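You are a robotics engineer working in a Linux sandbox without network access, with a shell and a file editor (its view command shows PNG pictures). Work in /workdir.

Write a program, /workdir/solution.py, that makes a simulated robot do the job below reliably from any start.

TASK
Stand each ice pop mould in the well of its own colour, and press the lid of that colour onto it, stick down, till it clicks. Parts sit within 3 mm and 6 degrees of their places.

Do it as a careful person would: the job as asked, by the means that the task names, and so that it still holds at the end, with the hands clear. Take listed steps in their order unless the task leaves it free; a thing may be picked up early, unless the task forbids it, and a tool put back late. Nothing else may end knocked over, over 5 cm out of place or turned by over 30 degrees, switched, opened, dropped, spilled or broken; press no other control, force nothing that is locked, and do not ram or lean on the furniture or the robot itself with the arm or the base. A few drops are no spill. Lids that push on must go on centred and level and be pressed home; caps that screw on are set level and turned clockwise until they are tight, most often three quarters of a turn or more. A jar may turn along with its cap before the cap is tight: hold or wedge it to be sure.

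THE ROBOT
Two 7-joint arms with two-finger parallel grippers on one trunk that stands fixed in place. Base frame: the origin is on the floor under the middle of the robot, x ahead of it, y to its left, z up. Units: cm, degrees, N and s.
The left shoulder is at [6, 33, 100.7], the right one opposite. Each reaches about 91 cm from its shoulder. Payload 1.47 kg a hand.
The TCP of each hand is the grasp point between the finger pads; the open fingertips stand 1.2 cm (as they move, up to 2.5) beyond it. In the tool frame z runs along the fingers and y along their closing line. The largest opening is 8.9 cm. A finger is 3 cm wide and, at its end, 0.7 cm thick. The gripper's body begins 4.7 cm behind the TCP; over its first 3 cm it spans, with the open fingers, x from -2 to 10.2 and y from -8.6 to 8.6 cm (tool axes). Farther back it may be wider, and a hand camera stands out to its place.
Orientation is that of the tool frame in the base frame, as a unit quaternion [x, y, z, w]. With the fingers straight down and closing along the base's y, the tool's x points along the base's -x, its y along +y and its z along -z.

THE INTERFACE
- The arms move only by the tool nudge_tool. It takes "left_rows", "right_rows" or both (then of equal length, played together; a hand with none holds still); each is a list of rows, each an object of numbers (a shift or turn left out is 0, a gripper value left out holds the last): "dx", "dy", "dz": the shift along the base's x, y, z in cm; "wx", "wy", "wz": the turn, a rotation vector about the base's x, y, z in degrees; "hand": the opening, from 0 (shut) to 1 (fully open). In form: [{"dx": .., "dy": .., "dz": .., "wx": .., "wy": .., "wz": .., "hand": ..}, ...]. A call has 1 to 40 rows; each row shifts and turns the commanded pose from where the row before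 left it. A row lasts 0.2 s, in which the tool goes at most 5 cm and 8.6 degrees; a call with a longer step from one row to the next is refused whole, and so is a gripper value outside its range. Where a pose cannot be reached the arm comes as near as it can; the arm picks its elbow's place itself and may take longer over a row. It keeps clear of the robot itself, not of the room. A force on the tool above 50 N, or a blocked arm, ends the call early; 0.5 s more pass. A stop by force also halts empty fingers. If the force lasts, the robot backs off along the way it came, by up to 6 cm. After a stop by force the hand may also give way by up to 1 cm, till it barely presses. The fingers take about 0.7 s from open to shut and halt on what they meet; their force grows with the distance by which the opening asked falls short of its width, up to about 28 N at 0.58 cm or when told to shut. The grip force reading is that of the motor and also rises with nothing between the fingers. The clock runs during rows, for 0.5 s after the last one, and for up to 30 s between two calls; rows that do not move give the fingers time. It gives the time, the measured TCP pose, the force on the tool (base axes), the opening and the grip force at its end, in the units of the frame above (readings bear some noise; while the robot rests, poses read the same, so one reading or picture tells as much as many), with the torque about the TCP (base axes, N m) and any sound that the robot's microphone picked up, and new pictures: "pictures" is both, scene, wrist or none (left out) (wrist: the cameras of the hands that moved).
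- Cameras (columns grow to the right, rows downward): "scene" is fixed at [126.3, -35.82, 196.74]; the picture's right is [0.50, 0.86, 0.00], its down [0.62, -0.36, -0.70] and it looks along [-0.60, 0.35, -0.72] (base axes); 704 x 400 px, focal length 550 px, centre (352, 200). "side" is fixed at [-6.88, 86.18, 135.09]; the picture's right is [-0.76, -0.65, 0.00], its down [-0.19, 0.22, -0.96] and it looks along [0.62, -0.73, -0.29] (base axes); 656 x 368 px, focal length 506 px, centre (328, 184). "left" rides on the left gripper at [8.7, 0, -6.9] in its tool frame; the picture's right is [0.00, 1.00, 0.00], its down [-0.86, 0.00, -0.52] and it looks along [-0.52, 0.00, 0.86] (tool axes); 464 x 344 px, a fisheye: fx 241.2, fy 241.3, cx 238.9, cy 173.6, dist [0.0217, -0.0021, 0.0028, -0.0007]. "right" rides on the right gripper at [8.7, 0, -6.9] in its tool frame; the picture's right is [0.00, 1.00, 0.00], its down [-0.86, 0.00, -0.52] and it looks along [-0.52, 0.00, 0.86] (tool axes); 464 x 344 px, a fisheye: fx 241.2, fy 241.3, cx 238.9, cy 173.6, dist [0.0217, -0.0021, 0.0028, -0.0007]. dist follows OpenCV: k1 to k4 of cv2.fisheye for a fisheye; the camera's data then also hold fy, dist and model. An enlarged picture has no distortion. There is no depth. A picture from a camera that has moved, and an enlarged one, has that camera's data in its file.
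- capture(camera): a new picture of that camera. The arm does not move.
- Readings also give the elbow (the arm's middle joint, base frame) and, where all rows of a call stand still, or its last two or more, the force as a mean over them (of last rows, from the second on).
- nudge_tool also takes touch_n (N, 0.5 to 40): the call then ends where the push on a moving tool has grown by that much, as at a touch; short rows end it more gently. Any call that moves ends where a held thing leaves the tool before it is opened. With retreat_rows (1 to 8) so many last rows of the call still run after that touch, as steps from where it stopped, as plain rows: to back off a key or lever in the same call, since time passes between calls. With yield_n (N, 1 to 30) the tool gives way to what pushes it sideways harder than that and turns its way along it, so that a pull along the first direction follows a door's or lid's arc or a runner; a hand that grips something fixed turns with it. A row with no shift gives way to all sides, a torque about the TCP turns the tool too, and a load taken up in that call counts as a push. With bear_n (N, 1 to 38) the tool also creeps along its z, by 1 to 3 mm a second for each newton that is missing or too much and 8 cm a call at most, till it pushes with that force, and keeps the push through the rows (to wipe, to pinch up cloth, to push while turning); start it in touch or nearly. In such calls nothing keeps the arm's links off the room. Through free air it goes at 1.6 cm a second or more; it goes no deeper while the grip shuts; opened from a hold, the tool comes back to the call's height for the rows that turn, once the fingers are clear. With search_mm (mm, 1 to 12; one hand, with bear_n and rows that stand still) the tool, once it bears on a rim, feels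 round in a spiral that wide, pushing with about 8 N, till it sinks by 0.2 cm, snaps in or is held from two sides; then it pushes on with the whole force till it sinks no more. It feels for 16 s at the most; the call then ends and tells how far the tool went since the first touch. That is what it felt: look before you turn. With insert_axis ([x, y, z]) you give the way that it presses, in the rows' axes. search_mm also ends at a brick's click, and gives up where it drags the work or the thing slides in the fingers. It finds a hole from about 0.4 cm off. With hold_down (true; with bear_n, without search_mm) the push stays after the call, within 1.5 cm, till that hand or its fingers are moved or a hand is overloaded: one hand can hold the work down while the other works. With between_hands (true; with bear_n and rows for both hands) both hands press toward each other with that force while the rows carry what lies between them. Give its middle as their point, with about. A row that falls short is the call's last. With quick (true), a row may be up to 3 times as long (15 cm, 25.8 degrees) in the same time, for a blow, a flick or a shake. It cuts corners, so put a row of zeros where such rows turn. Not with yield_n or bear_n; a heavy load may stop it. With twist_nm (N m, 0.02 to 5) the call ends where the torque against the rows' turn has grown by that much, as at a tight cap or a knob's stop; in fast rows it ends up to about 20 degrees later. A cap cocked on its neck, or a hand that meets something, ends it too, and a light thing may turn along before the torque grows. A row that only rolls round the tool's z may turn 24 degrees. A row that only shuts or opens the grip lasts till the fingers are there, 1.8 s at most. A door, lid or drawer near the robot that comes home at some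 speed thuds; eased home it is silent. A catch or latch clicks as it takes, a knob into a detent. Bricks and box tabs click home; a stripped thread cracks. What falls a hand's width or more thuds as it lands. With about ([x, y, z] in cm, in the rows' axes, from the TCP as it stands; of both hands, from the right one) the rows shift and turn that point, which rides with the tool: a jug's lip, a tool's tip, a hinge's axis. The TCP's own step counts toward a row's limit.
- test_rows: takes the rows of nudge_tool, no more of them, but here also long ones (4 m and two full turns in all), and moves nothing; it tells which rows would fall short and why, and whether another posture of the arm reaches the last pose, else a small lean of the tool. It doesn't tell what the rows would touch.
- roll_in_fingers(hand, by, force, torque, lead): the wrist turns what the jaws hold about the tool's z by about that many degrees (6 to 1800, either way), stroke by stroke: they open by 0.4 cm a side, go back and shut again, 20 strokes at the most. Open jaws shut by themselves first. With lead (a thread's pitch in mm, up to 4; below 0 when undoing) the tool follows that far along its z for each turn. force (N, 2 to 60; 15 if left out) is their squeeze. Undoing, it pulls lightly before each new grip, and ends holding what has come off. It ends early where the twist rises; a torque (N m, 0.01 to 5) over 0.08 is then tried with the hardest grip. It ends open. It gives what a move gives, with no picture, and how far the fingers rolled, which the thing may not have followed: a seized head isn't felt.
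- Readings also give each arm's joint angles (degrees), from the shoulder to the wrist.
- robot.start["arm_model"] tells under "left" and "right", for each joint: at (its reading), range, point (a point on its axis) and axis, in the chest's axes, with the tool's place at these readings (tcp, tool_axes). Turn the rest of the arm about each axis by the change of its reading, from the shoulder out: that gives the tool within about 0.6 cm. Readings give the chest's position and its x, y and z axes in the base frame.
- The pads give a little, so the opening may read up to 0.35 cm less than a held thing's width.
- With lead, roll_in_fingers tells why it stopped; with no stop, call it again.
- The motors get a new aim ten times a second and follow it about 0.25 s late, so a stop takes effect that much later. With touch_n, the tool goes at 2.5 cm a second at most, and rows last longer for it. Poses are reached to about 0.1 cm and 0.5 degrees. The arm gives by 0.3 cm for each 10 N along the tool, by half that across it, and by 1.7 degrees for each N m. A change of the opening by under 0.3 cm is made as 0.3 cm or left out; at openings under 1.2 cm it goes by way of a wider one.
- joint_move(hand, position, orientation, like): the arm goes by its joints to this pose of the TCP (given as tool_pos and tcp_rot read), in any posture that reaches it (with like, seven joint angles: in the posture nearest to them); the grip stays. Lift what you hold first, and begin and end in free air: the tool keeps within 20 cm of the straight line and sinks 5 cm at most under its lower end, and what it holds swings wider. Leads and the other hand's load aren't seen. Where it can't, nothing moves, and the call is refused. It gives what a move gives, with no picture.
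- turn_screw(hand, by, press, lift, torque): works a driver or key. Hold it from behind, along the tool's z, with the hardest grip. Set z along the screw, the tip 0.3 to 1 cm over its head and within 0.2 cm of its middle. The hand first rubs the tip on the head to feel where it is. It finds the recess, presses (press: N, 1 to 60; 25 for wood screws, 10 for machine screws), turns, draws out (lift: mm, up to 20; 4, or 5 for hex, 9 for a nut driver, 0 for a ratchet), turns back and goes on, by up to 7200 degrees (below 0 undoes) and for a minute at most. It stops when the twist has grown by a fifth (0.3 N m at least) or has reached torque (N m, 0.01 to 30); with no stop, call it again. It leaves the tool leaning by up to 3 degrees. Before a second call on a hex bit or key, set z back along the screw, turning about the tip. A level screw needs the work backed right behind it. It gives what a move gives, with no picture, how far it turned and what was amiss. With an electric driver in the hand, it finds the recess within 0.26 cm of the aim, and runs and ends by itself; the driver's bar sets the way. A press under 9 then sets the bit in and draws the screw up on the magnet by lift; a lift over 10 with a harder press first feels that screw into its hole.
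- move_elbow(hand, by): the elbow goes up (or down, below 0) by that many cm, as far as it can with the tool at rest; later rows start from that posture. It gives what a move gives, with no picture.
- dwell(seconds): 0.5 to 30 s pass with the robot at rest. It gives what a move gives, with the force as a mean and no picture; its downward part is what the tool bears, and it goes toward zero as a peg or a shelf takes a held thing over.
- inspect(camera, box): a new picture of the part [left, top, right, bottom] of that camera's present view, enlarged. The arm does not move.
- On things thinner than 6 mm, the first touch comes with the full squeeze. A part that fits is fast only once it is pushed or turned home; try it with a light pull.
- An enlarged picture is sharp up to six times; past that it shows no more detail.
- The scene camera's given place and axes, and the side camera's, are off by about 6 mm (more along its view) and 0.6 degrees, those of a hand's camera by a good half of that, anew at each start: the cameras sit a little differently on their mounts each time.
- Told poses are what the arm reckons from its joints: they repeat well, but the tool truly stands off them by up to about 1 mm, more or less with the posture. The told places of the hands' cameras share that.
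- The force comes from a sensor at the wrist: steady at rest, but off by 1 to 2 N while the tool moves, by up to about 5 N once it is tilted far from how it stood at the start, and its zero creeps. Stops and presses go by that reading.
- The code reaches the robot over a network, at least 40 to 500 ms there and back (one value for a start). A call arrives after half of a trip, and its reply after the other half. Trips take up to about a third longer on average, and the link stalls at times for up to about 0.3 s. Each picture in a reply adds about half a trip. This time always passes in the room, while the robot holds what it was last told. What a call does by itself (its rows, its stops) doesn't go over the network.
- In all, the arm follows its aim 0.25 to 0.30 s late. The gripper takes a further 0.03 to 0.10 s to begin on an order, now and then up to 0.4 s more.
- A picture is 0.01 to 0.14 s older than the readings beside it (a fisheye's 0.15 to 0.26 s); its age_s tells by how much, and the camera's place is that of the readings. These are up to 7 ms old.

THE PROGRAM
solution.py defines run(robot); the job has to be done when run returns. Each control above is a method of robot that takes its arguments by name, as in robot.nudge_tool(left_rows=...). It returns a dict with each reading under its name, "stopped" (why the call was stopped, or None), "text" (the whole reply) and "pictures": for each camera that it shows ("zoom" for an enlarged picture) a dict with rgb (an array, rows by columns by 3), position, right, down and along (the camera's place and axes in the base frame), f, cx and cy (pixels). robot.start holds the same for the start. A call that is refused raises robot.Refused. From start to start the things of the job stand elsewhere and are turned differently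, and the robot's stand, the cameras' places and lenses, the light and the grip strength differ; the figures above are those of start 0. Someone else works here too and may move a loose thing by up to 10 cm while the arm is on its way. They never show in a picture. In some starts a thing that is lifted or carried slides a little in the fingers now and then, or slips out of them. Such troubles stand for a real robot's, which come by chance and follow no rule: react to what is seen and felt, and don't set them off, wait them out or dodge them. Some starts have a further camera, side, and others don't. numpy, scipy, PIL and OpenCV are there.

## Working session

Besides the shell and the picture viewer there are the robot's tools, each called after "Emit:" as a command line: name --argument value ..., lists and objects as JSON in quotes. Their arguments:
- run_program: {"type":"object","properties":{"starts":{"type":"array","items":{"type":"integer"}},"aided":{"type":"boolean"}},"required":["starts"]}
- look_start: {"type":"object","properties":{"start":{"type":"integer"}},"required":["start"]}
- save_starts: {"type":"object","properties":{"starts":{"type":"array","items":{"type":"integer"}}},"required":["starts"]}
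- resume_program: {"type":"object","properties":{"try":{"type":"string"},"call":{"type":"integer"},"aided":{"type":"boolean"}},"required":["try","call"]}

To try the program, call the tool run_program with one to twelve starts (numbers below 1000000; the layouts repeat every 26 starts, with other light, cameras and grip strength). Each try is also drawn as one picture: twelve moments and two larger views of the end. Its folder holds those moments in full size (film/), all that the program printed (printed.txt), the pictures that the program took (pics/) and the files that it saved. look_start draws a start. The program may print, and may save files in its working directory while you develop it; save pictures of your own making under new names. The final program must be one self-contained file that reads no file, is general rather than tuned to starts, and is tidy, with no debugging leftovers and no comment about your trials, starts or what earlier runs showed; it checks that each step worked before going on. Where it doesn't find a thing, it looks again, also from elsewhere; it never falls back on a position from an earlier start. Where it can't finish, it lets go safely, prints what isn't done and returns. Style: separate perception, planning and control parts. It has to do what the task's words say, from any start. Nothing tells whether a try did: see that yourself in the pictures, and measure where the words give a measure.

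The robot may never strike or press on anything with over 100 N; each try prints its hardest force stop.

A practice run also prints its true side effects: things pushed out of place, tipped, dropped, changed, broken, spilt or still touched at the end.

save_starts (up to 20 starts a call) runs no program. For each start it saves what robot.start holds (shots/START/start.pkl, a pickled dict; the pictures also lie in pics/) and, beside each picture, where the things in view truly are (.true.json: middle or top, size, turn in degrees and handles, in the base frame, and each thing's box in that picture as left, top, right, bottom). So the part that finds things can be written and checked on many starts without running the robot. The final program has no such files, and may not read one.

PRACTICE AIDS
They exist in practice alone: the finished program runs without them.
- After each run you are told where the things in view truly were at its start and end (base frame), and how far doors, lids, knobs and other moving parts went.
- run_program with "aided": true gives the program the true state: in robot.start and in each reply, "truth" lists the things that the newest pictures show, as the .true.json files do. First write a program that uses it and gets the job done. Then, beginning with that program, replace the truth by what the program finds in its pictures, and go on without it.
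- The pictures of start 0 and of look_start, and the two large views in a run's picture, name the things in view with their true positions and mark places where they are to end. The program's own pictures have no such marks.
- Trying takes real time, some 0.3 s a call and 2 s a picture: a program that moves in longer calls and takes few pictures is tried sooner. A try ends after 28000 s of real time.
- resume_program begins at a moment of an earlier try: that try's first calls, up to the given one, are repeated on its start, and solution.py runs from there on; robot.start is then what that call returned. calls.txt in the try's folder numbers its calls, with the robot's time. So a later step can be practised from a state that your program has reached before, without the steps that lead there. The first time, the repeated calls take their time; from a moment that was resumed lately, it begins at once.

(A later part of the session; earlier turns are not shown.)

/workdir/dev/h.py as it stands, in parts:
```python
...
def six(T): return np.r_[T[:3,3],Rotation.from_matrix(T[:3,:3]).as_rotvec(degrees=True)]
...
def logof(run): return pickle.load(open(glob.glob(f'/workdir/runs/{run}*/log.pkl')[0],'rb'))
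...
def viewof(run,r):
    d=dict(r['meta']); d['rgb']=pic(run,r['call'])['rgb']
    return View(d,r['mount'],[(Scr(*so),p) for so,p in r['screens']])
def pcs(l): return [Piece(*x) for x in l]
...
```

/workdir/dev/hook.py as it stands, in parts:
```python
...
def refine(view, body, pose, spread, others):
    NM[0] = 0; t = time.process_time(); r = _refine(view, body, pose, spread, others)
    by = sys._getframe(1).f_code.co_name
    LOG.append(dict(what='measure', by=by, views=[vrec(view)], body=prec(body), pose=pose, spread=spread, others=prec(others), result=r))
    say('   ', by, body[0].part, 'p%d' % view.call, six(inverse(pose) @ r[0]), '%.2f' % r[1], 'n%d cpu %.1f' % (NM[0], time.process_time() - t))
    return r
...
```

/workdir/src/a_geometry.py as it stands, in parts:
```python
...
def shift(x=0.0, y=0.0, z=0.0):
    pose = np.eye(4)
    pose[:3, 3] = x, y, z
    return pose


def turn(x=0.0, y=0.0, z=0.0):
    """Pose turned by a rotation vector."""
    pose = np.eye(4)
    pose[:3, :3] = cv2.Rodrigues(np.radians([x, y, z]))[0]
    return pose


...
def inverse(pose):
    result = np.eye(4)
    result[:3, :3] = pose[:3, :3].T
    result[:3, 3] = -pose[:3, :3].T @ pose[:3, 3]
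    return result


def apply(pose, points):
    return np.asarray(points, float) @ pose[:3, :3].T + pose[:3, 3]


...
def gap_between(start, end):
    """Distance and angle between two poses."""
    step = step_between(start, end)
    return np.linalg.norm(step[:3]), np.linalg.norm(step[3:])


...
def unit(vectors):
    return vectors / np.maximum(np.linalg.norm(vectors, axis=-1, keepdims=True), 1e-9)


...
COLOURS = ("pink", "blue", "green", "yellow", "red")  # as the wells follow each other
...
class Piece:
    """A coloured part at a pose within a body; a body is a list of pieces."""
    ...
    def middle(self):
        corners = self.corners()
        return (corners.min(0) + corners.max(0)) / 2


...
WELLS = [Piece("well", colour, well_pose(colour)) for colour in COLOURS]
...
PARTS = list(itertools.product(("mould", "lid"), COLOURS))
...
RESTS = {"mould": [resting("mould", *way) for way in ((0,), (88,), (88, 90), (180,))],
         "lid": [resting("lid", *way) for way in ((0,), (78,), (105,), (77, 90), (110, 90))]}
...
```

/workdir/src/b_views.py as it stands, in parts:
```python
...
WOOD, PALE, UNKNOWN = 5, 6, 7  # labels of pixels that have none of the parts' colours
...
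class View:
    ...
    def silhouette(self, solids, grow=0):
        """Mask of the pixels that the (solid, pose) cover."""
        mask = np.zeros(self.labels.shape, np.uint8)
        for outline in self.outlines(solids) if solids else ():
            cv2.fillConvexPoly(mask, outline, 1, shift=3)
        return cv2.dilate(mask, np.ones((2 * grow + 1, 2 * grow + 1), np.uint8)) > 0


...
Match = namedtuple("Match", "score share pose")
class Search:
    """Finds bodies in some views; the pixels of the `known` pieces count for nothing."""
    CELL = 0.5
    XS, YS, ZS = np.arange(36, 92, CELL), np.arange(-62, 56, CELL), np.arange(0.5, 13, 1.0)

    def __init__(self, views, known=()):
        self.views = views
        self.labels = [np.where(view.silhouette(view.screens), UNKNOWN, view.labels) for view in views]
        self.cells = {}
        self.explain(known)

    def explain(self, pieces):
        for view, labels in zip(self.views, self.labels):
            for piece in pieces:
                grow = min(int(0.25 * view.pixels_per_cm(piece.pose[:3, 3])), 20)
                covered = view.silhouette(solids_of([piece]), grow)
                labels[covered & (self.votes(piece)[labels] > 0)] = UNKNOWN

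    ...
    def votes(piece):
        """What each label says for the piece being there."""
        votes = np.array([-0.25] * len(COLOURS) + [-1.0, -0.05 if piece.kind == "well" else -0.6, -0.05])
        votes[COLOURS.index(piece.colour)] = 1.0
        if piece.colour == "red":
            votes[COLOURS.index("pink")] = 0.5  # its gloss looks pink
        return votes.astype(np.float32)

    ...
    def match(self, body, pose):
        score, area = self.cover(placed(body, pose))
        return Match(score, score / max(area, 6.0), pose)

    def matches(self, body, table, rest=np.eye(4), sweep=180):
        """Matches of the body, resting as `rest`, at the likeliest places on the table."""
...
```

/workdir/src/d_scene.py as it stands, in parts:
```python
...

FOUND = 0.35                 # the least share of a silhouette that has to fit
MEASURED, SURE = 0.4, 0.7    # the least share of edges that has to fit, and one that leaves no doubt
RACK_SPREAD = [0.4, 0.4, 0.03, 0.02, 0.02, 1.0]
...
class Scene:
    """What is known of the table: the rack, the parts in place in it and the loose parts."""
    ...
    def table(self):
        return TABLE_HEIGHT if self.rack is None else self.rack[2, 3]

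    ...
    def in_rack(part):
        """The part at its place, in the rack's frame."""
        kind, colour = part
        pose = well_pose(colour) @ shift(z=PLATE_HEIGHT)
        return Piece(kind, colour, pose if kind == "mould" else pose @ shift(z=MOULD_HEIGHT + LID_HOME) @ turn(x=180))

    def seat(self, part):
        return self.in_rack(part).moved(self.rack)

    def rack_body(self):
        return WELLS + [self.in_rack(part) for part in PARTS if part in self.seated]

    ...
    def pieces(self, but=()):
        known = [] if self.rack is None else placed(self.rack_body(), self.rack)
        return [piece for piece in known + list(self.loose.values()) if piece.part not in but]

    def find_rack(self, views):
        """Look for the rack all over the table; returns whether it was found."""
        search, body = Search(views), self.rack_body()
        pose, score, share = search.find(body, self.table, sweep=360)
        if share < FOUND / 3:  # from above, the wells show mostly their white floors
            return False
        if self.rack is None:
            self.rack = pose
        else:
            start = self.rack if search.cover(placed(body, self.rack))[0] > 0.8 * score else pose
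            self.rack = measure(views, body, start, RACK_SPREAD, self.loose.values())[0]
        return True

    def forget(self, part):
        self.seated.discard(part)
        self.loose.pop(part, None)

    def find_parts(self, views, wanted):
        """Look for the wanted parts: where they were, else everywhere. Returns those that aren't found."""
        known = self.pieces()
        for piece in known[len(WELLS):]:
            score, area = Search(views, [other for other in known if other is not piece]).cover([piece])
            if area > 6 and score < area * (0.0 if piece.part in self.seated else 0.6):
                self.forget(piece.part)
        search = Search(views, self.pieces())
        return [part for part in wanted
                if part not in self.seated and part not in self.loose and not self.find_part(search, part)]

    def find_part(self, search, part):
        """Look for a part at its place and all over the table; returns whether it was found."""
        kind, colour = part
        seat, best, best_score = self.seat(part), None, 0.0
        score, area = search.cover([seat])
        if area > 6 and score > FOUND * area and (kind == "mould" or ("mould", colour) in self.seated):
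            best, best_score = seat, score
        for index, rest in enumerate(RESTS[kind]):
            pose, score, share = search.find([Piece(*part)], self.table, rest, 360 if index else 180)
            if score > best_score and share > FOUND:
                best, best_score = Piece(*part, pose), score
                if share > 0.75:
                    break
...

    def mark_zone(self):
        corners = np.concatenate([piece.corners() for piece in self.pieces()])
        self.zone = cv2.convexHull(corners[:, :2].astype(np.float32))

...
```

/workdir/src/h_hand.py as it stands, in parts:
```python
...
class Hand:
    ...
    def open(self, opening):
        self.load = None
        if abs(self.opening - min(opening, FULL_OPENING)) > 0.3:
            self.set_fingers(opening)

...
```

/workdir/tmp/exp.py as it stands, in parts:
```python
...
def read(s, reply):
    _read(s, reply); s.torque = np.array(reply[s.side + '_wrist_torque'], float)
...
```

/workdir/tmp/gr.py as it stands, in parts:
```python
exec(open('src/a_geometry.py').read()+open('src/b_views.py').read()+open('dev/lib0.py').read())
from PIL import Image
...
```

View /workdir/tmp/m.png

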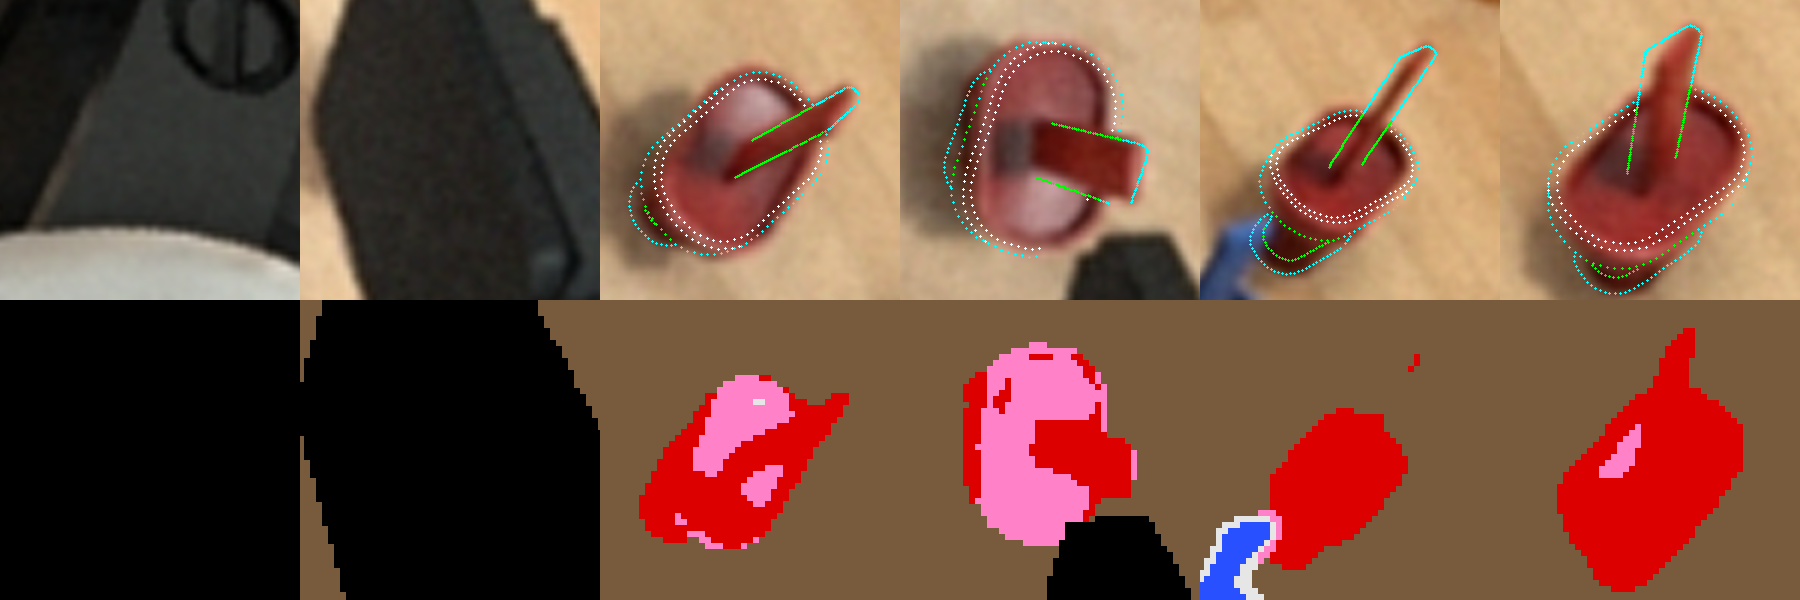

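```bash
cd /workdir; python - <<'E'
p='src/b_views.py'; s=open(p).read()
s=s.replace('''        self.labels = [np.where(view.silhouette(view.screens), UNKNOWN, view.labels) for view in views]
        self.cells = {}
''','''        self.labels, self.cells = [], {}
        for view in views:
            coloured = (view.labels < WOOD).astype(np.uint8)
            blurred = cv2.dilate(coloured, cv2.getStructuringElement(cv2.MORPH_CROSS, (3, 3))) > coloured
            self.labels.append(np.where(view.silhouette(view.screens) | blurred, UNKNOWN, view.labels))
''').replace('''else -0.6, -0.05])''','''else -0.6, -0.03])''')
s=s.replace("np.arange(36, 92, CELL)","np.arange(32, 92, CELL)")
open(p,'w').write(s)
p='src/d_scene.py'; s=open(p).read()
a=s.index('    def find_rack('); b=s.index('    def mark_zone')
s=s[:a]+'''    def find_rack(self, views):
        """Look for the rack all over the table; returns whether it was found."""
        search, body = Search(views), self.rack_body()
        score, share, pose = max(search.matches(body, self.table, sweep=360), key=lambda match: match.score,
                                 default=Match(0.0, 0.0, None))
        if share < FOUND / 3:  # from above, the wells show mostly their white floors
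            return False
        if self.rack is None or search.match(body, self.rack).score < 0.8 * score:
            self.rack = pose
        return True

    def forget(self, part):
        self.seated.discard(part)
        self.loose.pop(part, None)

    def best_match(self, search, part):
        """The score and pose that fit a part best: where it was, at its place or anywhere on the table."""
        body = [Piece(*part)]
        known = [self.seat(part)] + ([self.loose[part]] if part in self.loose else [])
        options = [(1.05, search.match(body, piece.pose)) for piece in known]
        for index, rest in enumerate(RESTS[part[0]]):
            weight, sweep = (0.9, 360) if index else (1.0, 180)  # parts are likelier to stand
            options += [(weight, match) for match in search.matches(body, self.table, rest, sweep)]
        return max(((weight * match.score, match.pose) for weight, match in options if match.share > FOUND),
                   key=lambda option: option[0], default=(0.0, None))

    def find_parts(self, views, wanted):
        """Look for the wanted parts anew; returns those that aren't found."""
        search = Search(views, self.pieces(but=wanted))
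        for colour in COLOURS[::-1]:
            # A mould and its lid look much alike, so each in turn gets the first choice.
            outcomes = []
            for order in itertools.permutations(part for part in wanted if part[1] == colour):
                branch, total, found = search.branch(), 0.0, []
                for part in order:
                    score, pose = self.best_match(branch, part)
                    if pose is not None:
                        total += score
                        found.append(Piece(*part, pose))
                        branch.explain(found[-1:])
                outcomes.append((total, branch, found))
            _, search, found = max(outcomes, key=lambda outcome: outcome[0])
            for part in order:
                self.forget(part)
            for piece in found:
                if piece.kind == "mould" and gap_between(piece.pose, self.seat(piece.part).pose)[0] < 0.01:
                    self.seated.add(piece.part)
                else:
                    self.loose[piece.part] = piece  # a lid counts as loose till it is heard to click
        return [part for part in wanted if part not in self.seated and part not in self.loose]

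'''+s[b:]
open(p,'w').write(s)
E
cat > tmp/s4.py <<'E'
exec(open('/workdir/dev/h.py').read())
def show(sc,V):
    t=''
    for part in PARTS:
        if part in sc.loose:
            p=sc.loose[part]; S=Search(V,sc.pieces(but=[part]))
            t+=' %s%s(%.0f,%.0f)%s%.2f'%(part[0][0],part[1][0],*p.middle()[:2],'' if p.pose[2,2]>.99 else 'LYING%.2f/'%p.pose[2,2],S.match([Piece(*part)],p.pose).share)
    return t
for run in sys.argv[1:]:
    R=[x for x in logof(run) if x['what']=='parts']
    for k in sorted({0,len(R)//2,len(R)-1}):
        r=R[k]; V=[viewof(run,v) for v in r['views']]
        sc=Scene(); sc.rack=r['rack']; sc.seated=set(r['seated']); t=time.time()
        miss=sc.find_parts(V,[p for p in r['wanted'] if p not in sc.seated])
        print(run,k,len(V),'%.0fs'%(time.time()-t),'miss',miss,'new seated',sc.seated-r['seated'],show(sc,V),flush=True)
E
(python tmp/s4.py 013_start1 017_start2 017_start3 017_start6 > tmp/a.txt &  python tmp/s4.py 013_start0 017_start4 017_start7 017_start8 > tmp/b.txt; wait); cat tmp/a.txt tmp/b.txt
```

```text
013_start1 0 4 13s miss [] new seated set()  mp(62,-9)0.85 mb(44,6)0.75 mg(54,15)0.89 my(54,21)0.94 mr(61,6)0.85 lp(44,-47)0.99 lb(55,-37)0.89 lg(63,-37)0.68 ly(52,-29)0.77 lr(62,-21)0.76
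013_start1 8 8 8s miss [] new seated set()  lp(44,-46)0.96 lb(55,-37)0.85 lg(63,-37)0.93 ly(52,-29)0.84 lr(62,-21)0.82
013_start1 16 8 4s miss [('mould', 'pink'), ('mould', 'blue'), ('mould', 'red')] new seated set()  lr(62,-21)0.75
017_start2 0 4 13s miss [] new seated set()  mp(73,40)0.91 mb(56,30)0.85 mg(64,32)0.94 my(56,23)0.92 mr(51,37)0.86 lp(54,-18)0.92 lb(63,-20)0.83 lg(72,-18)0.90 ly(55,-10)0.79 lr(65,-10)0.82
017_start2 9 4 11s miss [('mould', 'pink')] new seated set()  mb(56,30)0.66 mg(64,32)0.92 my(56,23)0.82 mr(74,40)0.46 lb(62,-20)0.76 lg(72,-18)0.90 ly(55,-10)0.80 lr(65,-10)0.71
017_start2 18 8 19s miss [('mould', 'pink')] new seated set()  mb(56,30)0.71 mg(64,32)0.82 my(56,23)0.82 mr(74,40)0.43 lb(63,-20)0.76 lg(72,-18)0.90 ly(55,-10)0.78 lr(65,-10)0.77
017_start3 0 4 15s miss [] new seated set()  mp(65,33)0.84 mb(56,24)0.69 mg(71,6)0.84 my(64,23)0.95 mr(63,41)0.85 lp(55,-18)0.92 lb(54,-9)0.82 lg(72,-9)0.85 ly(67,-3)0.92 lr(64,-9)0.81
017_start6 0 4 14s miss [] new seated set()  mp(50,19)0.95 mb(69,6)0.74 mg(67,15)0.84 my(47,24)0.93 mr(65,24)0.87 lp(49,-43)1.00 lb(54,-31)0.86 lg(66,-27)0.88 ly(56,-23)0.70 lr(64,-18)0.84
013_start0 0 4 12s miss [] new seated set()  mp(60,35)0.85 mb(64,21)0.59 mg(64,13)0.81 my(51,34)0.97 mr(52,23)0.82 lp(58,-28)0.89 lb(55,-17)0.75 lg(67,-18)0.82 ly(52,-10)0.86 lr(63,-7)0.75
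013_start0 5 4 4s miss [] new seated set()  lb(58,-12)LYING0.21/0.78 lg(67,-18)0.84 ly(52,-10)0.84 lr(63,-7)0.73
013_start0 9 10 5s miss [('mould', 'yellow')] new seated set()  lb(58,-13)LYING0.21/0.74 lr(63,-7)0.77
017_start4 0 4 12s miss [] new seated set()  mp(52,32)0.88 mb(58,21)0.69 mg(69,-6)0.81 my(70,22)0.92 mr(64,7)0.84 lp(60,-38)0.96 lb(58,-27)0.76 lg(66,-25)0.81 ly(53,-19)0.80 lr(64,-18)0.80
017_start4 1 4 13s miss [] new seated set()  mp(52,32)0.94 mb(58,21)0.72 mg(69,-6)0.81 my(70,22)0.93 mr(64,7)0.85 lp(60,-38)0.87 lb(58,-27)0.72 lg(65,-25)0.82 ly(53,-19)0.62 lr(64,-18)0.79
017_start4 2 10 27s miss [] new seated set()  mp(52,32)0.89 mb(58,21)0.73 mg(69,-6)0.75 my(70,22)0.89 mr(64,7)0.82 lp(60,-38)0.87 lb(58,-27)0.71 lg(66,-25)0.79 ly(54,-19)0.80 lr(64,-18)0.73
017_start7 0 4 13s miss [('mould', 'pink')] new seated set()  mb(66,-14)0.61 mg(72,4)0.89 my(63,11)0.85 mr(56,15)0.45 lp(54,-44)0.95 lb(57,-35)0.87 lg(69,-40)0.83 ly(54,-28)0.83 lr(62,4)0.67
017_start7 1 10 27s miss [] new seated set()  mp(56,15)0.92 mb(66,-13)0.67 mg(72,4)0.88 my(63,11)0.83 mr(62,4)0.79 lp(54,-44)0.95 lb(57,-35)0.84 lg(70,-40)0.92 ly(54,-28)0.92 lr(65,-31)0.66
017_start8 0 4 14s miss [] new seated set()  mp(58,18)0.80 mb(72,21)0.75 mg(65,16)0.84 my(64,24)0.83 mr(56,25)0.89 lp(54,-32)0.94 lb(53,-21)0.77 lg(65,-31)0.76 ly(60,-18)0.69 lr(73,-23)0.86
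```

```bash
cd /workdir; sed -i 's/for colour in COLOURS\[::-1\]:/for colour in COLOURS:/; s/^FOUND = 0.35 /FOUND = 0.45 /' src/d_scene.py
cat > tmp/s5.py <<'E'
exec(open('/workdir/dev/h.py').read())
for run in sys.argv[1:]:
    out={}
    for r in logof(run):
        if r['what']!='measure': continue
        v=viewof(run,r['views'][0]); body=pcs(r['body']); pose,share=r['result']
        m=Search([v],pcs(r['others'])).match(body,pose)
        out.setdefault((r['by'][8:],body[0].kind),[]).append('%s%.2f/%.2f'%(body[0].colour[0],share,m.share))
    print(run)
    for k,t in out.items(): print('  ',*k,*t[:14])
E
R="013_start0 013_start1 017_start2 017_start4 017_start7"
(python tmp/s4.py 017_start2 017_start7 > tmp/a.txt &  python tmp/s5.py $R > tmp/b.txt; wait); cat tmp/a.txt tmp/b.txt
```

```text
017_start2 0 4 16s miss [] new seated set()  mp(73,40)0.91 mb(56,30)0.85 mg(64,32)0.94 my(56,23)0.92 mr(51,38)0.86 lp(54,-18)0.92 lb(63,-20)0.83 lg(72,-18)0.90 ly(55,-10)0.79 lr(65,-10)0.82
017_start2 9 4 12s miss [] new seated set()  mp(74,40)0.94 mb(56,30)0.65 mg(64,32)0.92 my(56,23)0.82 mr(54,48)0.63 lb(62,-20)0.76 lg(72,-18)0.90 ly(55,-10)0.80 lr(65,-10)0.71
017_start2 18 8 19s miss [] new seated set()  mp(74,40)0.91 mb(56,30)0.71 mg(64,32)0.82 my(56,23)0.82 mr(51,37)0.65 lb(63,-20)0.76 lg(72,-18)0.90 ly(55,-10)0.78 lr(65,-10)0.77
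017_start7 0 4 13s miss [] new seated set()  mp(56,15)0.93 mb(66,-14)0.61 mg(72,4)0.89 my(63,11)0.86 mr(62,4)0.79 lp(54,-44)0.95 lb(57,-35)0.87 lg(69,-40)0.83 ly(54,-28)0.83 lr(65,-31)0.57
017_start7 1 10 28s miss [] new seated set()  mp(56,15)0.92 mb(66,-13)0.67 mg(72,4)0.88 my(63,11)0.83 mr(62,4)0.79 lp(54,-44)0.95 lb(57,-35)0.84 lg(70,-40)0.92 ly(54,-28)0.92 lr(65,-31)0.66
013_start0
   loose mould p0.88/0.89 b0.82/0.71 g0.83/0.90 y0.97/0.99 r0.79/0.88
   load mould p0.72/0.98 b0.75/0.92 g0.88/0.97 y0.74/0.94 r0.68/0.91
   rack well p0.61/0.58 p0.61/0.40 p0.55/0.14 p0.44/0.09 p0.46/-0.08
   seated mould p0.94/0.93 b0.99/0.89 g0.97/0.92 y0.96/0.96 r0.97/0.96 p0.94/0.90 g0.95/0.87 y0.95/0.54
   loose lid p0.76/0.96 b0.69/0.94 b0.68/0.95 g0.70/0.94 y0.70/0.97
   load lid p0.62/0.94 p0.73/0.96 g0.68/0.98 g0.70/0.96 y0.60/0.95 y0.71/0.89
   seated lid p0.73/0.23 g0.76/0.05 y0.68/0.01
013_start1
   loose mould p0.85/0.89 b0.80/0.85 g0.80/0.90 y0.86/0.99 r0.79/0.84
   load mould p0.67/0.96 b0.78/0.97 g0.90/0.98 y0.82/0.98 r0.59/0.82 r0.48/0.93 r0.61/0.95 r0.52/0.88 r0.48/0.94 r0.59/0.96 r0.52/0.93
   rack well p0.62/0.64 p0.61/0.48 p0.61/0.14 p0.62/0.00 p0.38/-0.02 p0.39/0.12 p0.33/0.18 p0.40/-0.02 p0.37/0.16 p0.30/0.15 p0.41/0.03
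   seated mould p0.96/0.86 b0.97/0.95 g0.98/0.94 y0.94/0.95 r0.91/0.92 p0.98/0.96 b0.93/0.73 g0.96/0.92 y0.89/-0.37
   loose lid p0.30/0.94 p0.67/0.97 b0.71/0.94 b0.71/0.95 g0.74/0.98 g0.74/0.98 y0.73/0.95
   load lid p0.74/0.98 p0.70/0.96 b0.77/0.95 b0.70/0.93 g0.66/0.80 g0.70/0.99 y0.52/0.78 y0.74/0.99
   seated lid p0.70/0.68 b0.71/0.71 g0.66/0.32
017_start2
   loose mould p0.38/0.93 p0.13/0.84 p0.42/0.93
   loose lid p0.36/0.98 p0.87/0.94
   load lid p0.55/0.67 p0.51/0.93 p0.53/0.98 p0.55/0.98 p0.57/0.98 p0.55/0.99 p0.56/0.98 p0.55/0.99 p0.56/0.98 p0.57/0.99 p0.55/0.98 p0.54/0.98 p0.54/0.98 p0.57/0.98
   seated mould p0.35/-0.61 p0.42/-0.62 p0.42/-0.62 p0.43/-0.62 p0.43/-0.62 p0.43/-0.62 p0.42/-0.62 p0.43/-0.62 p0.43/-0.62 p0.43/-0.62 p0.43/-0.62 p0.43/-0.62 p0.44/-0.62 p0.43/-0.62
017_start4
   loose mould p0.38/0.61 p0.94/0.97
   load mould p0.71/0.99
   rack well p0.58/0.57
   seated mould p0.96/0.95 p0.95/0.92
   loose lid p0.76/0.98
   load lid p0.69/0.97 p0.76/0.97
017_start7
   loose mould p0.93/0.98
   load mould p0.76/0.99
   rack well p0.62/0.44
   seated mould p0.97/0.91 p0.97/0.82
   loose lid p0.79/0.98
   load lid p0.71/0.69 p0.67/0.98
```

```bash
cd /workdir; cat > tmp/s6.py <<'E'
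exec(open('/workdir/dev/h.py').read())
for run in sys.argv[1:]:
    for r in logof(run):
        if r['what']!='measure' or r['by']!='measure_rack': continue
        v=viewof(run,r['views'][0]); pose,share=r['result']; O=pcs(r['others'])
        seated=[p for p in O if np.linalg.norm(p.pose[:3,3]-apply(r['pose'],Scene.in_rack(p.part).pose[:3,3]))<.01]
        rest=[p for p in O if p not in seated]
        body=WELLS+[Scene.in_rack(p.part) for p in seated]
        a=refine(v,body,r['pose'],RACK_SPREAD,rest)
        w=[refine(v,body,r['pose']@d,RACK_SPREAD,rest) for d in (shift(3,1),shift(0,4.4)@turn(z=10))]
        print(len(seated),'%.2f'%share,six(inverse(r['pose'])@pose)[[0,1,5]],'| %.2f'%a[1],six(inverse(r['pose'])@a[0])[[0,1,5]],'wrong',*[('%.2f'%x[1],six(inverse(r['pose'])@x[0])[[0,1,5]]) for x in w])
E
(python tmp/s6.py 013_start0 > tmp/a.txt &  python tmp/s6.py 013_start1 > tmp/b.txt; wait); cat tmp/a.txt tmp/b.txt | sed 's/array//g'
```

```text
0 0.61 [-0.01  0.02  0.01] | 0.61 [-0.01  0.02  0.01] wrong ('0.61', ([-0.01,  0.02,  0.01])) ('0.00', ([0.59, 0.96, 9.37]))
1 0.61 [ 0.04 -0.03  0.4 ] | 0.66 [ 0.05 -0.04  0.44] wrong ('0.66', ([ 0.05, -0.04,  0.44])) ('0.06', ([ 0.16,  0.62, 10.31]))
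2 0.55 [0.1  0.03 0.6 ] | 0.66 [0.18 0.03 0.21] wrong ('0.66', ([0.18, 0.03, 0.2 ])) ('0.00', ([-1.2 ,  7.64, 10.  ]))
3 0.44 [ 0.01  0.03 -0.03] | 0.55 [ 0.05 -0.   -0.01] wrong ('0.55', ([ 0.05, -0.  , -0.01])) ('0.06', ([-0.94,  0.94,  9.4 ]))
4 0.46 [ 0.01 -0.07 -0.21] | 0.49 [ 0.05 -0.01  0.01] wrong ('0.49', ([ 0.05, -0.01,  0.01])) ('0.07', ([-0.34,  1.07,  9.65]))
0 0.62 [-0.07 -0.04  0.24] | 0.62 [-0.07 -0.04  0.24] wrong ('0.63', ([-0.07, -0.04,  0.24])) ('0.00', ([-0.33,  1.31, 10.17]))
1 0.61 [-0.02  0.05 -0.16] | 0.64 [-0.02  0.04  0.01] wrong ('0.64', ([-0.02,  0.04,  0.01])) ('0.22', ([-0.47,  0.05,  5.96]))
2 0.61 [ 0.1   0.07 -0.12] | 0.61 [ 0.1   0.07 -0.12] wrong ('0.61', ([ 0.1 ,  0.07, -0.12])) ('0.22', ([0.11, 0.04, 5.92]))
3 0.62 [-0.03  0.03  0.08] | 0.69 [-0.05  0.02 -0.08] wrong ('0.69', ([-0.05,  0.02, -0.08])) ('0.31', ([0.39, 0.1 , 5.65]))
4 0.38 [-0.15 -0.06  0.15] | 0.68 [-0.05 -0.06 -0.14] wrong ('0.68', ([-0.05, -0.06, -0.14])) ('0.05', ([-1.97,  2.27,  9.59]))
4 0.39 [-0.03 -0.04  0.12] | 0.70 [-0.01 -0.02 -0.03] wrong ('0.70', ([-0.01, -0.02, -0.03])) ('0.00', ([-0.57,  5.32, 10.  ]))
4 0.33 [-0.02 -0.01  0.41] | 0.67 [-0.01 -0.02  0.09] wrong ('0.67', ([-0.01, -0.02,  0.09])) ('0.00', ([0.25, 4.91, 9.98]))
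4 0.40 [-0.04 -0.04  0.33] | 0.66 [ 0.04 -0.03  0.01] wrong ('0.66', ([ 0.04, -0.03,  0.01])) ('0.07', ([-1.4 ,  0.77,  7.69]))
4 0.37 [ 0.   -0.03 -0.05] | 0.71 [ 0.03 -0.02 -0.13] wrong ('0.71', ([ 0.03, -0.02, -0.13])) ('0.00', ([-0.58,  5.41, 10.  ]))
4 0.30 [-0.01  0.01  0.63] | 0.67 [ 0.01 -0.04  0.07] wrong ('0.67', ([ 0.01, -0.04,  0.07])) ('0.00', ([0.28, 4.98, 9.99]))
4 0.41 [-0.04 -0.05  0.25] | 0.66 [ 0.03 -0.03 -0.02] wrong ('0.66', ([ 0.03, -0.03, -0.02])) ('0.00', ([ 0.29,  5.06, 10.  ]))
```

```bash
cd /workdir; python - <<'E'
exec(open('/workdir/dev/h.py').read())
r=[x for x in logof('017_start3') if x['what']=='probe']
print(len(r)); print({k:(v if not hasattr(v,'shape') else v.shape) for k,v in r[0].items()} if r else '')
E
cat tmp/exp.py | head -70
```

```text
12
{'what': 'probe', 'd': (np.float64(0.45), np.float64(0.0)), 'at': (3,), 'F': (3,), 'T': (3,), 'tool': (4, 4)}
def np_(s, efforts):
    if s.holder is not None: return s.holder.load.part
    for part in (('mould','pink'),('lid','pink')):
        if part not in s.scene.seated and part in s.scene.loose and efforts[part] < 12: return part
    raise KeyboardInterrupt
Job.next_part = np_
_read = Hand.read
def read(s, reply):
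    _read(s, reply); s.torque = np.array(reply[s.side + '_wrist_torque'], float)
Hand.read = read
def press_on(self, hand, work):
    load0 = hand.load; lid = work @ load0.pose; axis = lid[:3, 2]
    mould = self.scene.seat(('mould', 'pink'))
    def shots(tag):
        v1 = hand.look(hand.load.moved(hand.pose).corners())
        v2 = hand.look(np.r_[apply(mould.pose, mould.solids[0].upper), apply(hand.pose @ load0.pose, load0.solids[0].corners)])
        LOG.append(dict(what='shots', tag=tag, views=[vrec(v1), vrec(v2)], tool=hand.pose, load=load0.pose, work=work, others=prec(self.scene.pieces())))
    shots('near')
    hand.move([shift(z=3.0) @ work]); shots('mid')
    self.lower(hand, shift(z=1.1) @ work, 0.0); shots('low')
    F0, T0 = hand.force, hand.torque
    ds = [(r * np.cos(a), r * np.sin(a)) for r, n, o in ((.45, 8, 0), (.3, 8, 0), (.17, 8, 0)) for a in np.radians(np.arange(n) * 360 / n + o)] + [(0, 0)]
    for d in ds:
        spot = shift(*lid[:3, :2] @ d) @ work
        hand.glide([shift(z=1.1) @ spot], 1.0)
        hand.set_on(spot, 4 * axis)
        F, T = hand.force - F0, hand.torque - T0
        now = hand.measured @ load0.pose; lip = apply(now, [0, 0, CAP_LIP])
        Tl = now[:3, :3].T @ (100 * T - np.cross(lip - hand.measured[:3, 3], F)); Fl = now[:3, :3].T @ F
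        at = apply(inverse(lid), lip) - [0, 0, CAP_LIP]
        LOG.append(dict(what='probe', d=d, at=at, F=Fl, T=Tl, tool=hand.measured))
        print('PROBE', np.array(d), 'at', at, 'F', Fl, 'T', Tl, 'contact', np.array([-Tl[1], Tl[0]]) / Fl[2])
        if hand.clicked: break
        hand.glide([shift(z=1.1) @ spot], 1.0)
    raise KeyboardInterrupt
Job.press_on = press_on
def run(robot):
    try: _run(Spy(robot))
    except KeyboardInterrupt: pass
    except Exception: traceback.print_exc(file=sys.stdout)
    pickle.dump(LOG, open('log.pkl', 'wb'))
```

```bash
cd /workdir; python - <<'E'
exec(open('/workdir/dev/h.py').read())
for s in (3,4,6,7,8):
    print('start',s)
    R=[x for x in logof('017_start%d'%s) if x['what']=='probe']
    t=[]
    for r in R:
        F,T=r['F'],r['T']
        t.append('%5.2f %5.2f h%5.2f F%4.0f%4.0f%4.0f c%5.1f%5.1f'%(*r['at'][:2],-r['at'][2],*F,-T[1]/F[2],T[0]/F[2]))
    for k in range(0,len(t),3): print(' | '.join(t[k:k+3]))
E
```

```text
start 3
 0.43 -0.05 h 0.46 F  -1  -1  -9 c -2.0 -0.3 |  0.32  0.22 h 0.46 F  -2  -1 -10 c -2.2 -0.7 | -0.02  0.37 h 0.43 F  -2  -1 -11 c -1.9 -0.7
-0.33  0.27 h 0.44 F  -0  -1  -8 c -0.9 -1.2 | -0.37  0.01 h 0.46 F  -0  -0  -8 c  1.7 -0.1 | -0.29 -0.21 h 0.46 F  -0  -0  -8 c -0.1  0.4
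-0.05 -0.39 h 0.46 F  -1  -1 -10 c -1.4  0.6 |  0.29 -0.35 h 0.46 F  -2  -1 -11 c -2.4 -0.0 |  0.25 -0.00 h 0.46 F  -2  -0  -9 c -1.7 -0.4
 0.19  0.22 h 0.44 F  -1  -1  -9 c -1.0 -0.6 | -0.01  0.31 h 0.44 F  -2  -1  -9 c -1.8 -1.2 | -0.25  0.11 h-0.22 F   0  -1  -3 c -0.6  0.6
start 4
 0.40  0.09 h 0.50 F  -1  -1 -10 c -2.1 -0.2 |  0.38  0.39 h 0.51 F  -1  -0 -11 c -1.4 -0.2 |  0.02  0.35 h 0.49 F  -2  -1 -11 c -1.7 -1.0
-0.33  0.30 h 0.52 F  -1  -0  -9 c -1.3 -0.6 | -0.38 -0.01 h 0.49 F  -1  -0  -8 c  1.4 -0.0 | -0.30 -0.24 h 0.51 F  -0   0  -9 c -0.9  0.5
 0.03 -0.34 h 0.51 F  -1   0 -10 c -2.1  0.8 |  0.35 -0.31 h 0.50 F  -1  -1 -10 c -2.1  0.4 |  0.28 -0.06 h 0.49 F  -1  -1 -10 c -3.1 -0.2
 0.18  0.19 h 0.50 F  -1  -1 -10 c -2.3 -1.0 |  0.04  0.23 h 0.49 F  -2  -1 -10 c -0.8 -1.7 | -0.24  0.26 h 0.49 F  -1  -1 -10 c -0.7 -0.5
-0.25 -0.01 h 0.48 F  -0  -0  -8 c -0.3 -0.3 | -0.12 -0.14 h 0.51 F  -0  -0  -9 c -0.4  0.7 |  0.02 -0.18 h 0.51 F  -1  -0 -10 c -2.7  1.1
 0.21 -0.20 h 0.51 F  -1  -1 -11 c -3.0 -0.4 |  0.07 -0.02 h-0.16 F   1   0  -2 c -2.4  2.2
start 6
 0.49 -0.06 h 0.63 F   2   1 -11 c -0.3  1.9 |  0.25  0.17 h 0.61 F   0  -1 -11 c  0.2 -0.1 |  0.01  0.39 h 0.62 F   2   0 -11 c  1.0 -0.4
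-0.25  0.22 h 0.60 F   2   1 -13 c  2.3  0.4 | -0.46 -0.04 h 0.63 F   2   1 -13 c  1.9  1.4 | -0.34 -0.34 h 0.61 F   1   1 -11 c  1.1  1.3
-0.02 -0.58 h 0.61 F   2   1 -13 c  0.9  0.8 |  0.30 -0.39 h 0.63 F   1   1 -12 c  0.7  1.0 |  0.24 -0.01 h 0.63 F   1   2 -12 c -1.8  1.0
 0.13  0.14 h 0.64 F   1   1 -11 c -1.3  0.5 | -0.04  0.11 h 0.59 F   1   0 -12 c -1.1 -0.0 | -0.21  0.17 h 0.04 F   0  -0  -4 c  0.1  0.6
-0.32  0.01 h 0.59 F   2   1 -12 c  1.9  1.6 | -0.31 -0.30 h 0.61 F   1   2 -13 c  0.4  1.1 | -0.02 -0.39 h 0.63 F   2   1 -11 c  0.5  1.1
 0.14 -0.26 h 0.60 F   1   1 -12 c  0.5  1.0 |  0.03 -0.04 h 0.61 F   1   1 -13 c -1.4  1.2 | -0.02 -0.00 h 0.60 F  -0   0 -11 c -1.7  1.0
-0.05  0.19 h 0.05 F  -0  -1  -4 c -0.7 -0.7 | -0.13  0.06 h 0.04 F   1  -0  -4 c -1.4 -0.3 | -0.25 -0.13 h 0.60 F   1   1 -12 c  0.7  1.4
-0.22 -0.23 h 0.64 F   2   1 -12 c  0.8  1.0 |  0.00 -0.27 h 0.60 F   2   1 -12 c  0.8  1.2 |  0.10 -0.21 h 0.62 F   1   1 -12 c  0.1  1.1
-0.16  0.01 h 0.59 F  -0   1 -12 c -2.1  0.8
start 7
 0.35  0.05 h 0.46 F   0   1  -7 c -2.2  0.8 |  0.23  0.20 h 0.47 F   0   0  -7 c -0.5 -0.8 | -0.01  0.36 h 0.43 F   1  -0  -6 c  1.4 -0.7
-0.32  0.28 h 0.46 F   1   0  -9 c  1.7  0.2 | -0.55  0.09 h 0.44 F   0   1  -8 c  2.2  0.0 | -0.32 -0.24 h 0.43 F   1   1  -7 c  2.4  2.0
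-0.03 -0.49 h 0.45 F   1   0  -7 c  0.9  1.2 |  0.33 -0.28 h 0.45 F   0   1  -8 c -0.1  1.7 |  0.27  0.01 h 0.43 F   0   0  -7 c -1.8  0.9
 0.19  0.12 h 0.47 F   0   0  -8 c  0.3 -0.1 | -0.01  0.19 h 0.43 F  -0  -1  -6 c  0.9 -0.6 | -0.22  0.24 h 0.45 F   2   1  -8 c  2.3  0.4
-0.22 -0.03 h 0.41 F   1   1  -8 c  2.3  0.5 | -0.23 -0.10 h 0.43 F   1   1  -7 c  1.3  1.3 | -0.01 -0.24 h 0.44 F   1   2  -9 c  1.9  1.4
 0.12 -0.08 h 0.43 F   0   1  -6 c -0.2  1.3 |  0.05  0.01 h 0.42 F  -0   0  -7 c -1.8  0.1 |  0.07  0.11 h 0.45 F  -1  -0  -6 c  0.5 -0.2
-0.06  0.07 h 0.43 F  -0  -1  -7 c  1.8 -1.5 | -0.11  0.17 h 0.44 F   0  -0  -8 c  2.0 -0.9 | -0.19 -0.01 h 0.40 F   1   1  -8 c  2.6  0.5
-0.07 -0.04 h-0.13 F   0   0  -4 c  0.5  0.8 | -0.04 -0.05 h-0.12 F  -1   0  -3 c  2.6  0.6 |  0.02 -0.06 h 0.43 F  -0   1  -7 c -0.6  1.3
-0.04  0.03 h-0.12 F  -0  -0  -2 c  1.8  3.0
start 8
 0.30 -0.03 h 0.38 F  -0  -0  -8 c -1.2 -0.8 |  0.32  0.25 h 0.40 F   0  -0  -9 c -0.5 -0.0 |  0.01  0.39 h 0.41 F   1  -0  -8 c  1.5 -1.3
-0.30  0.24 h 0.41 F  -0   0  -8 c  1.3 -0.1 | -0.44 -0.00 h 0.40 F   1   0  -7 c  1.6 -0.9 | -0.31 -0.31 h 0.41 F   1   0  -8 c  1.4  1.1
-0.04 -0.41 h 0.42 F   1   1  -8 c  1.4  0.2 |  0.31 -0.37 h 0.42 F  -0   0  -8 c  0.3  0.1 |  0.26 -0.04 h 0.39 F   0  -1  -8 c -1.7 -0.8
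 0.14  0.18 h 0.41 F   1  -0  -8 c  1.5 -1.3 |  0.02  0.32 h 0.38 F   2   0  -8 c  0.5 -1.9 | -0.19  0.24 h 0.41 F   1   0  -9 c  1.2 -1.2
-0.28 -0.00 h 0.39 F   1   1  -7 c  0.9 -1.3 | -0.15 -0.12 h 0.41 F   1   1  -9 c  1.7 -0.3 | -0.00 -0.27 h 0.39 F   0   1  -8 c  1.2  0.5
 0.23 -0.21 h-0.15 F  -0   1  -3 c -1.0 -1.5 |  0.10 -0.13 h 0.38 F   1  -0  -7 c  0.7 -2.5 |  0.09  0.02 h 0.39 F   0  -0  -7 c -0.5 -1.6
-0.05  0.14 h 0.39 F   1  -0  -8 c  1.4 -1.6 | -0.11  0.10 h 0.39 F   0   0  -7 c  0.8 -1.5 | -0.11  0.00 h 0.39 F   2  -0  -9 c  1.7 -0.3
 0.00 -0.12 h 0.35 F   2   0  -8 c  1.5 -1.2 |  0.01 -0.16 h-0.18 F   0   0  -2 c -4.8 -1.7 |  0.11 -0.16 h-0.16 F  -0   0  -2 c  2.4 -2.6
 0.00 -0.06 h 0.39 F   1   0  -7 c  2.0 -2.5
```

```bash
cd /workdir; python - <<'E'
exec(open('/workdir/dev/h.py').read())
C={3:(-.22,.1),4:(.07,-.02),6:(-.12,.15),7:(-.07,-.02),8:(.11,-.2)}
G=[];D=[]
for s,c in C.items():
    R=[x for x in logof('017_start%d'%s) if x['what']=='probe']
    for r in R:
        if -r['at'][2]<.25: continue
        F,T=r['F'],r['T']; k=np.array([-T[1],T[0]])/F[2]; d=np.array(c)-r['at'][:2]
        G.append([unit(d)@unit(k),unit(d)@k,np.linalg.norm(d),unit(d)@unit(k/[1.6,1]**np.array(2))])
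    print(s,'cmd-at sd',np.std([r['at'][:2]-r['d'] for r in R],0),'mean',np.mean([r['at'][:2]-r['d'] for r in R],0))
G=np.array(G)
for j in (0,3): print(np.histogram(G[:,j],np.linspace(-1,1,11))[0])
print(np.histogram(G[:,1],np.arange(-3,3.6,.5))[0])
print(np.histogram(G[G[:,2]<.25,3],np.linspace(-1,1,11))[0])
E
```

```text
3 cmd-at sd [0.03 0.06] mean [-0.01 -0.02]
4 cmd-at sd [0.05 0.06] mean [0.01 0.02]
6 cmd-at sd [0.05 0.05] mean [-0.04 -0.07]
7 cmd-at sd [0.05 0.07] mean [-0.03  0.01]
8 cmd-at sd [0.05 0.05] mean [-0.   -0.02]
[ 1  2  4  0  2  3  8 10 12 51]
[ 0  1  1  1  4  1  6  8 19 52]
[ 0  0  0  0  1  8  8 16 19 26 10  3  2]
[ 0  0  0  0  1  0  3  4  5 18]
```

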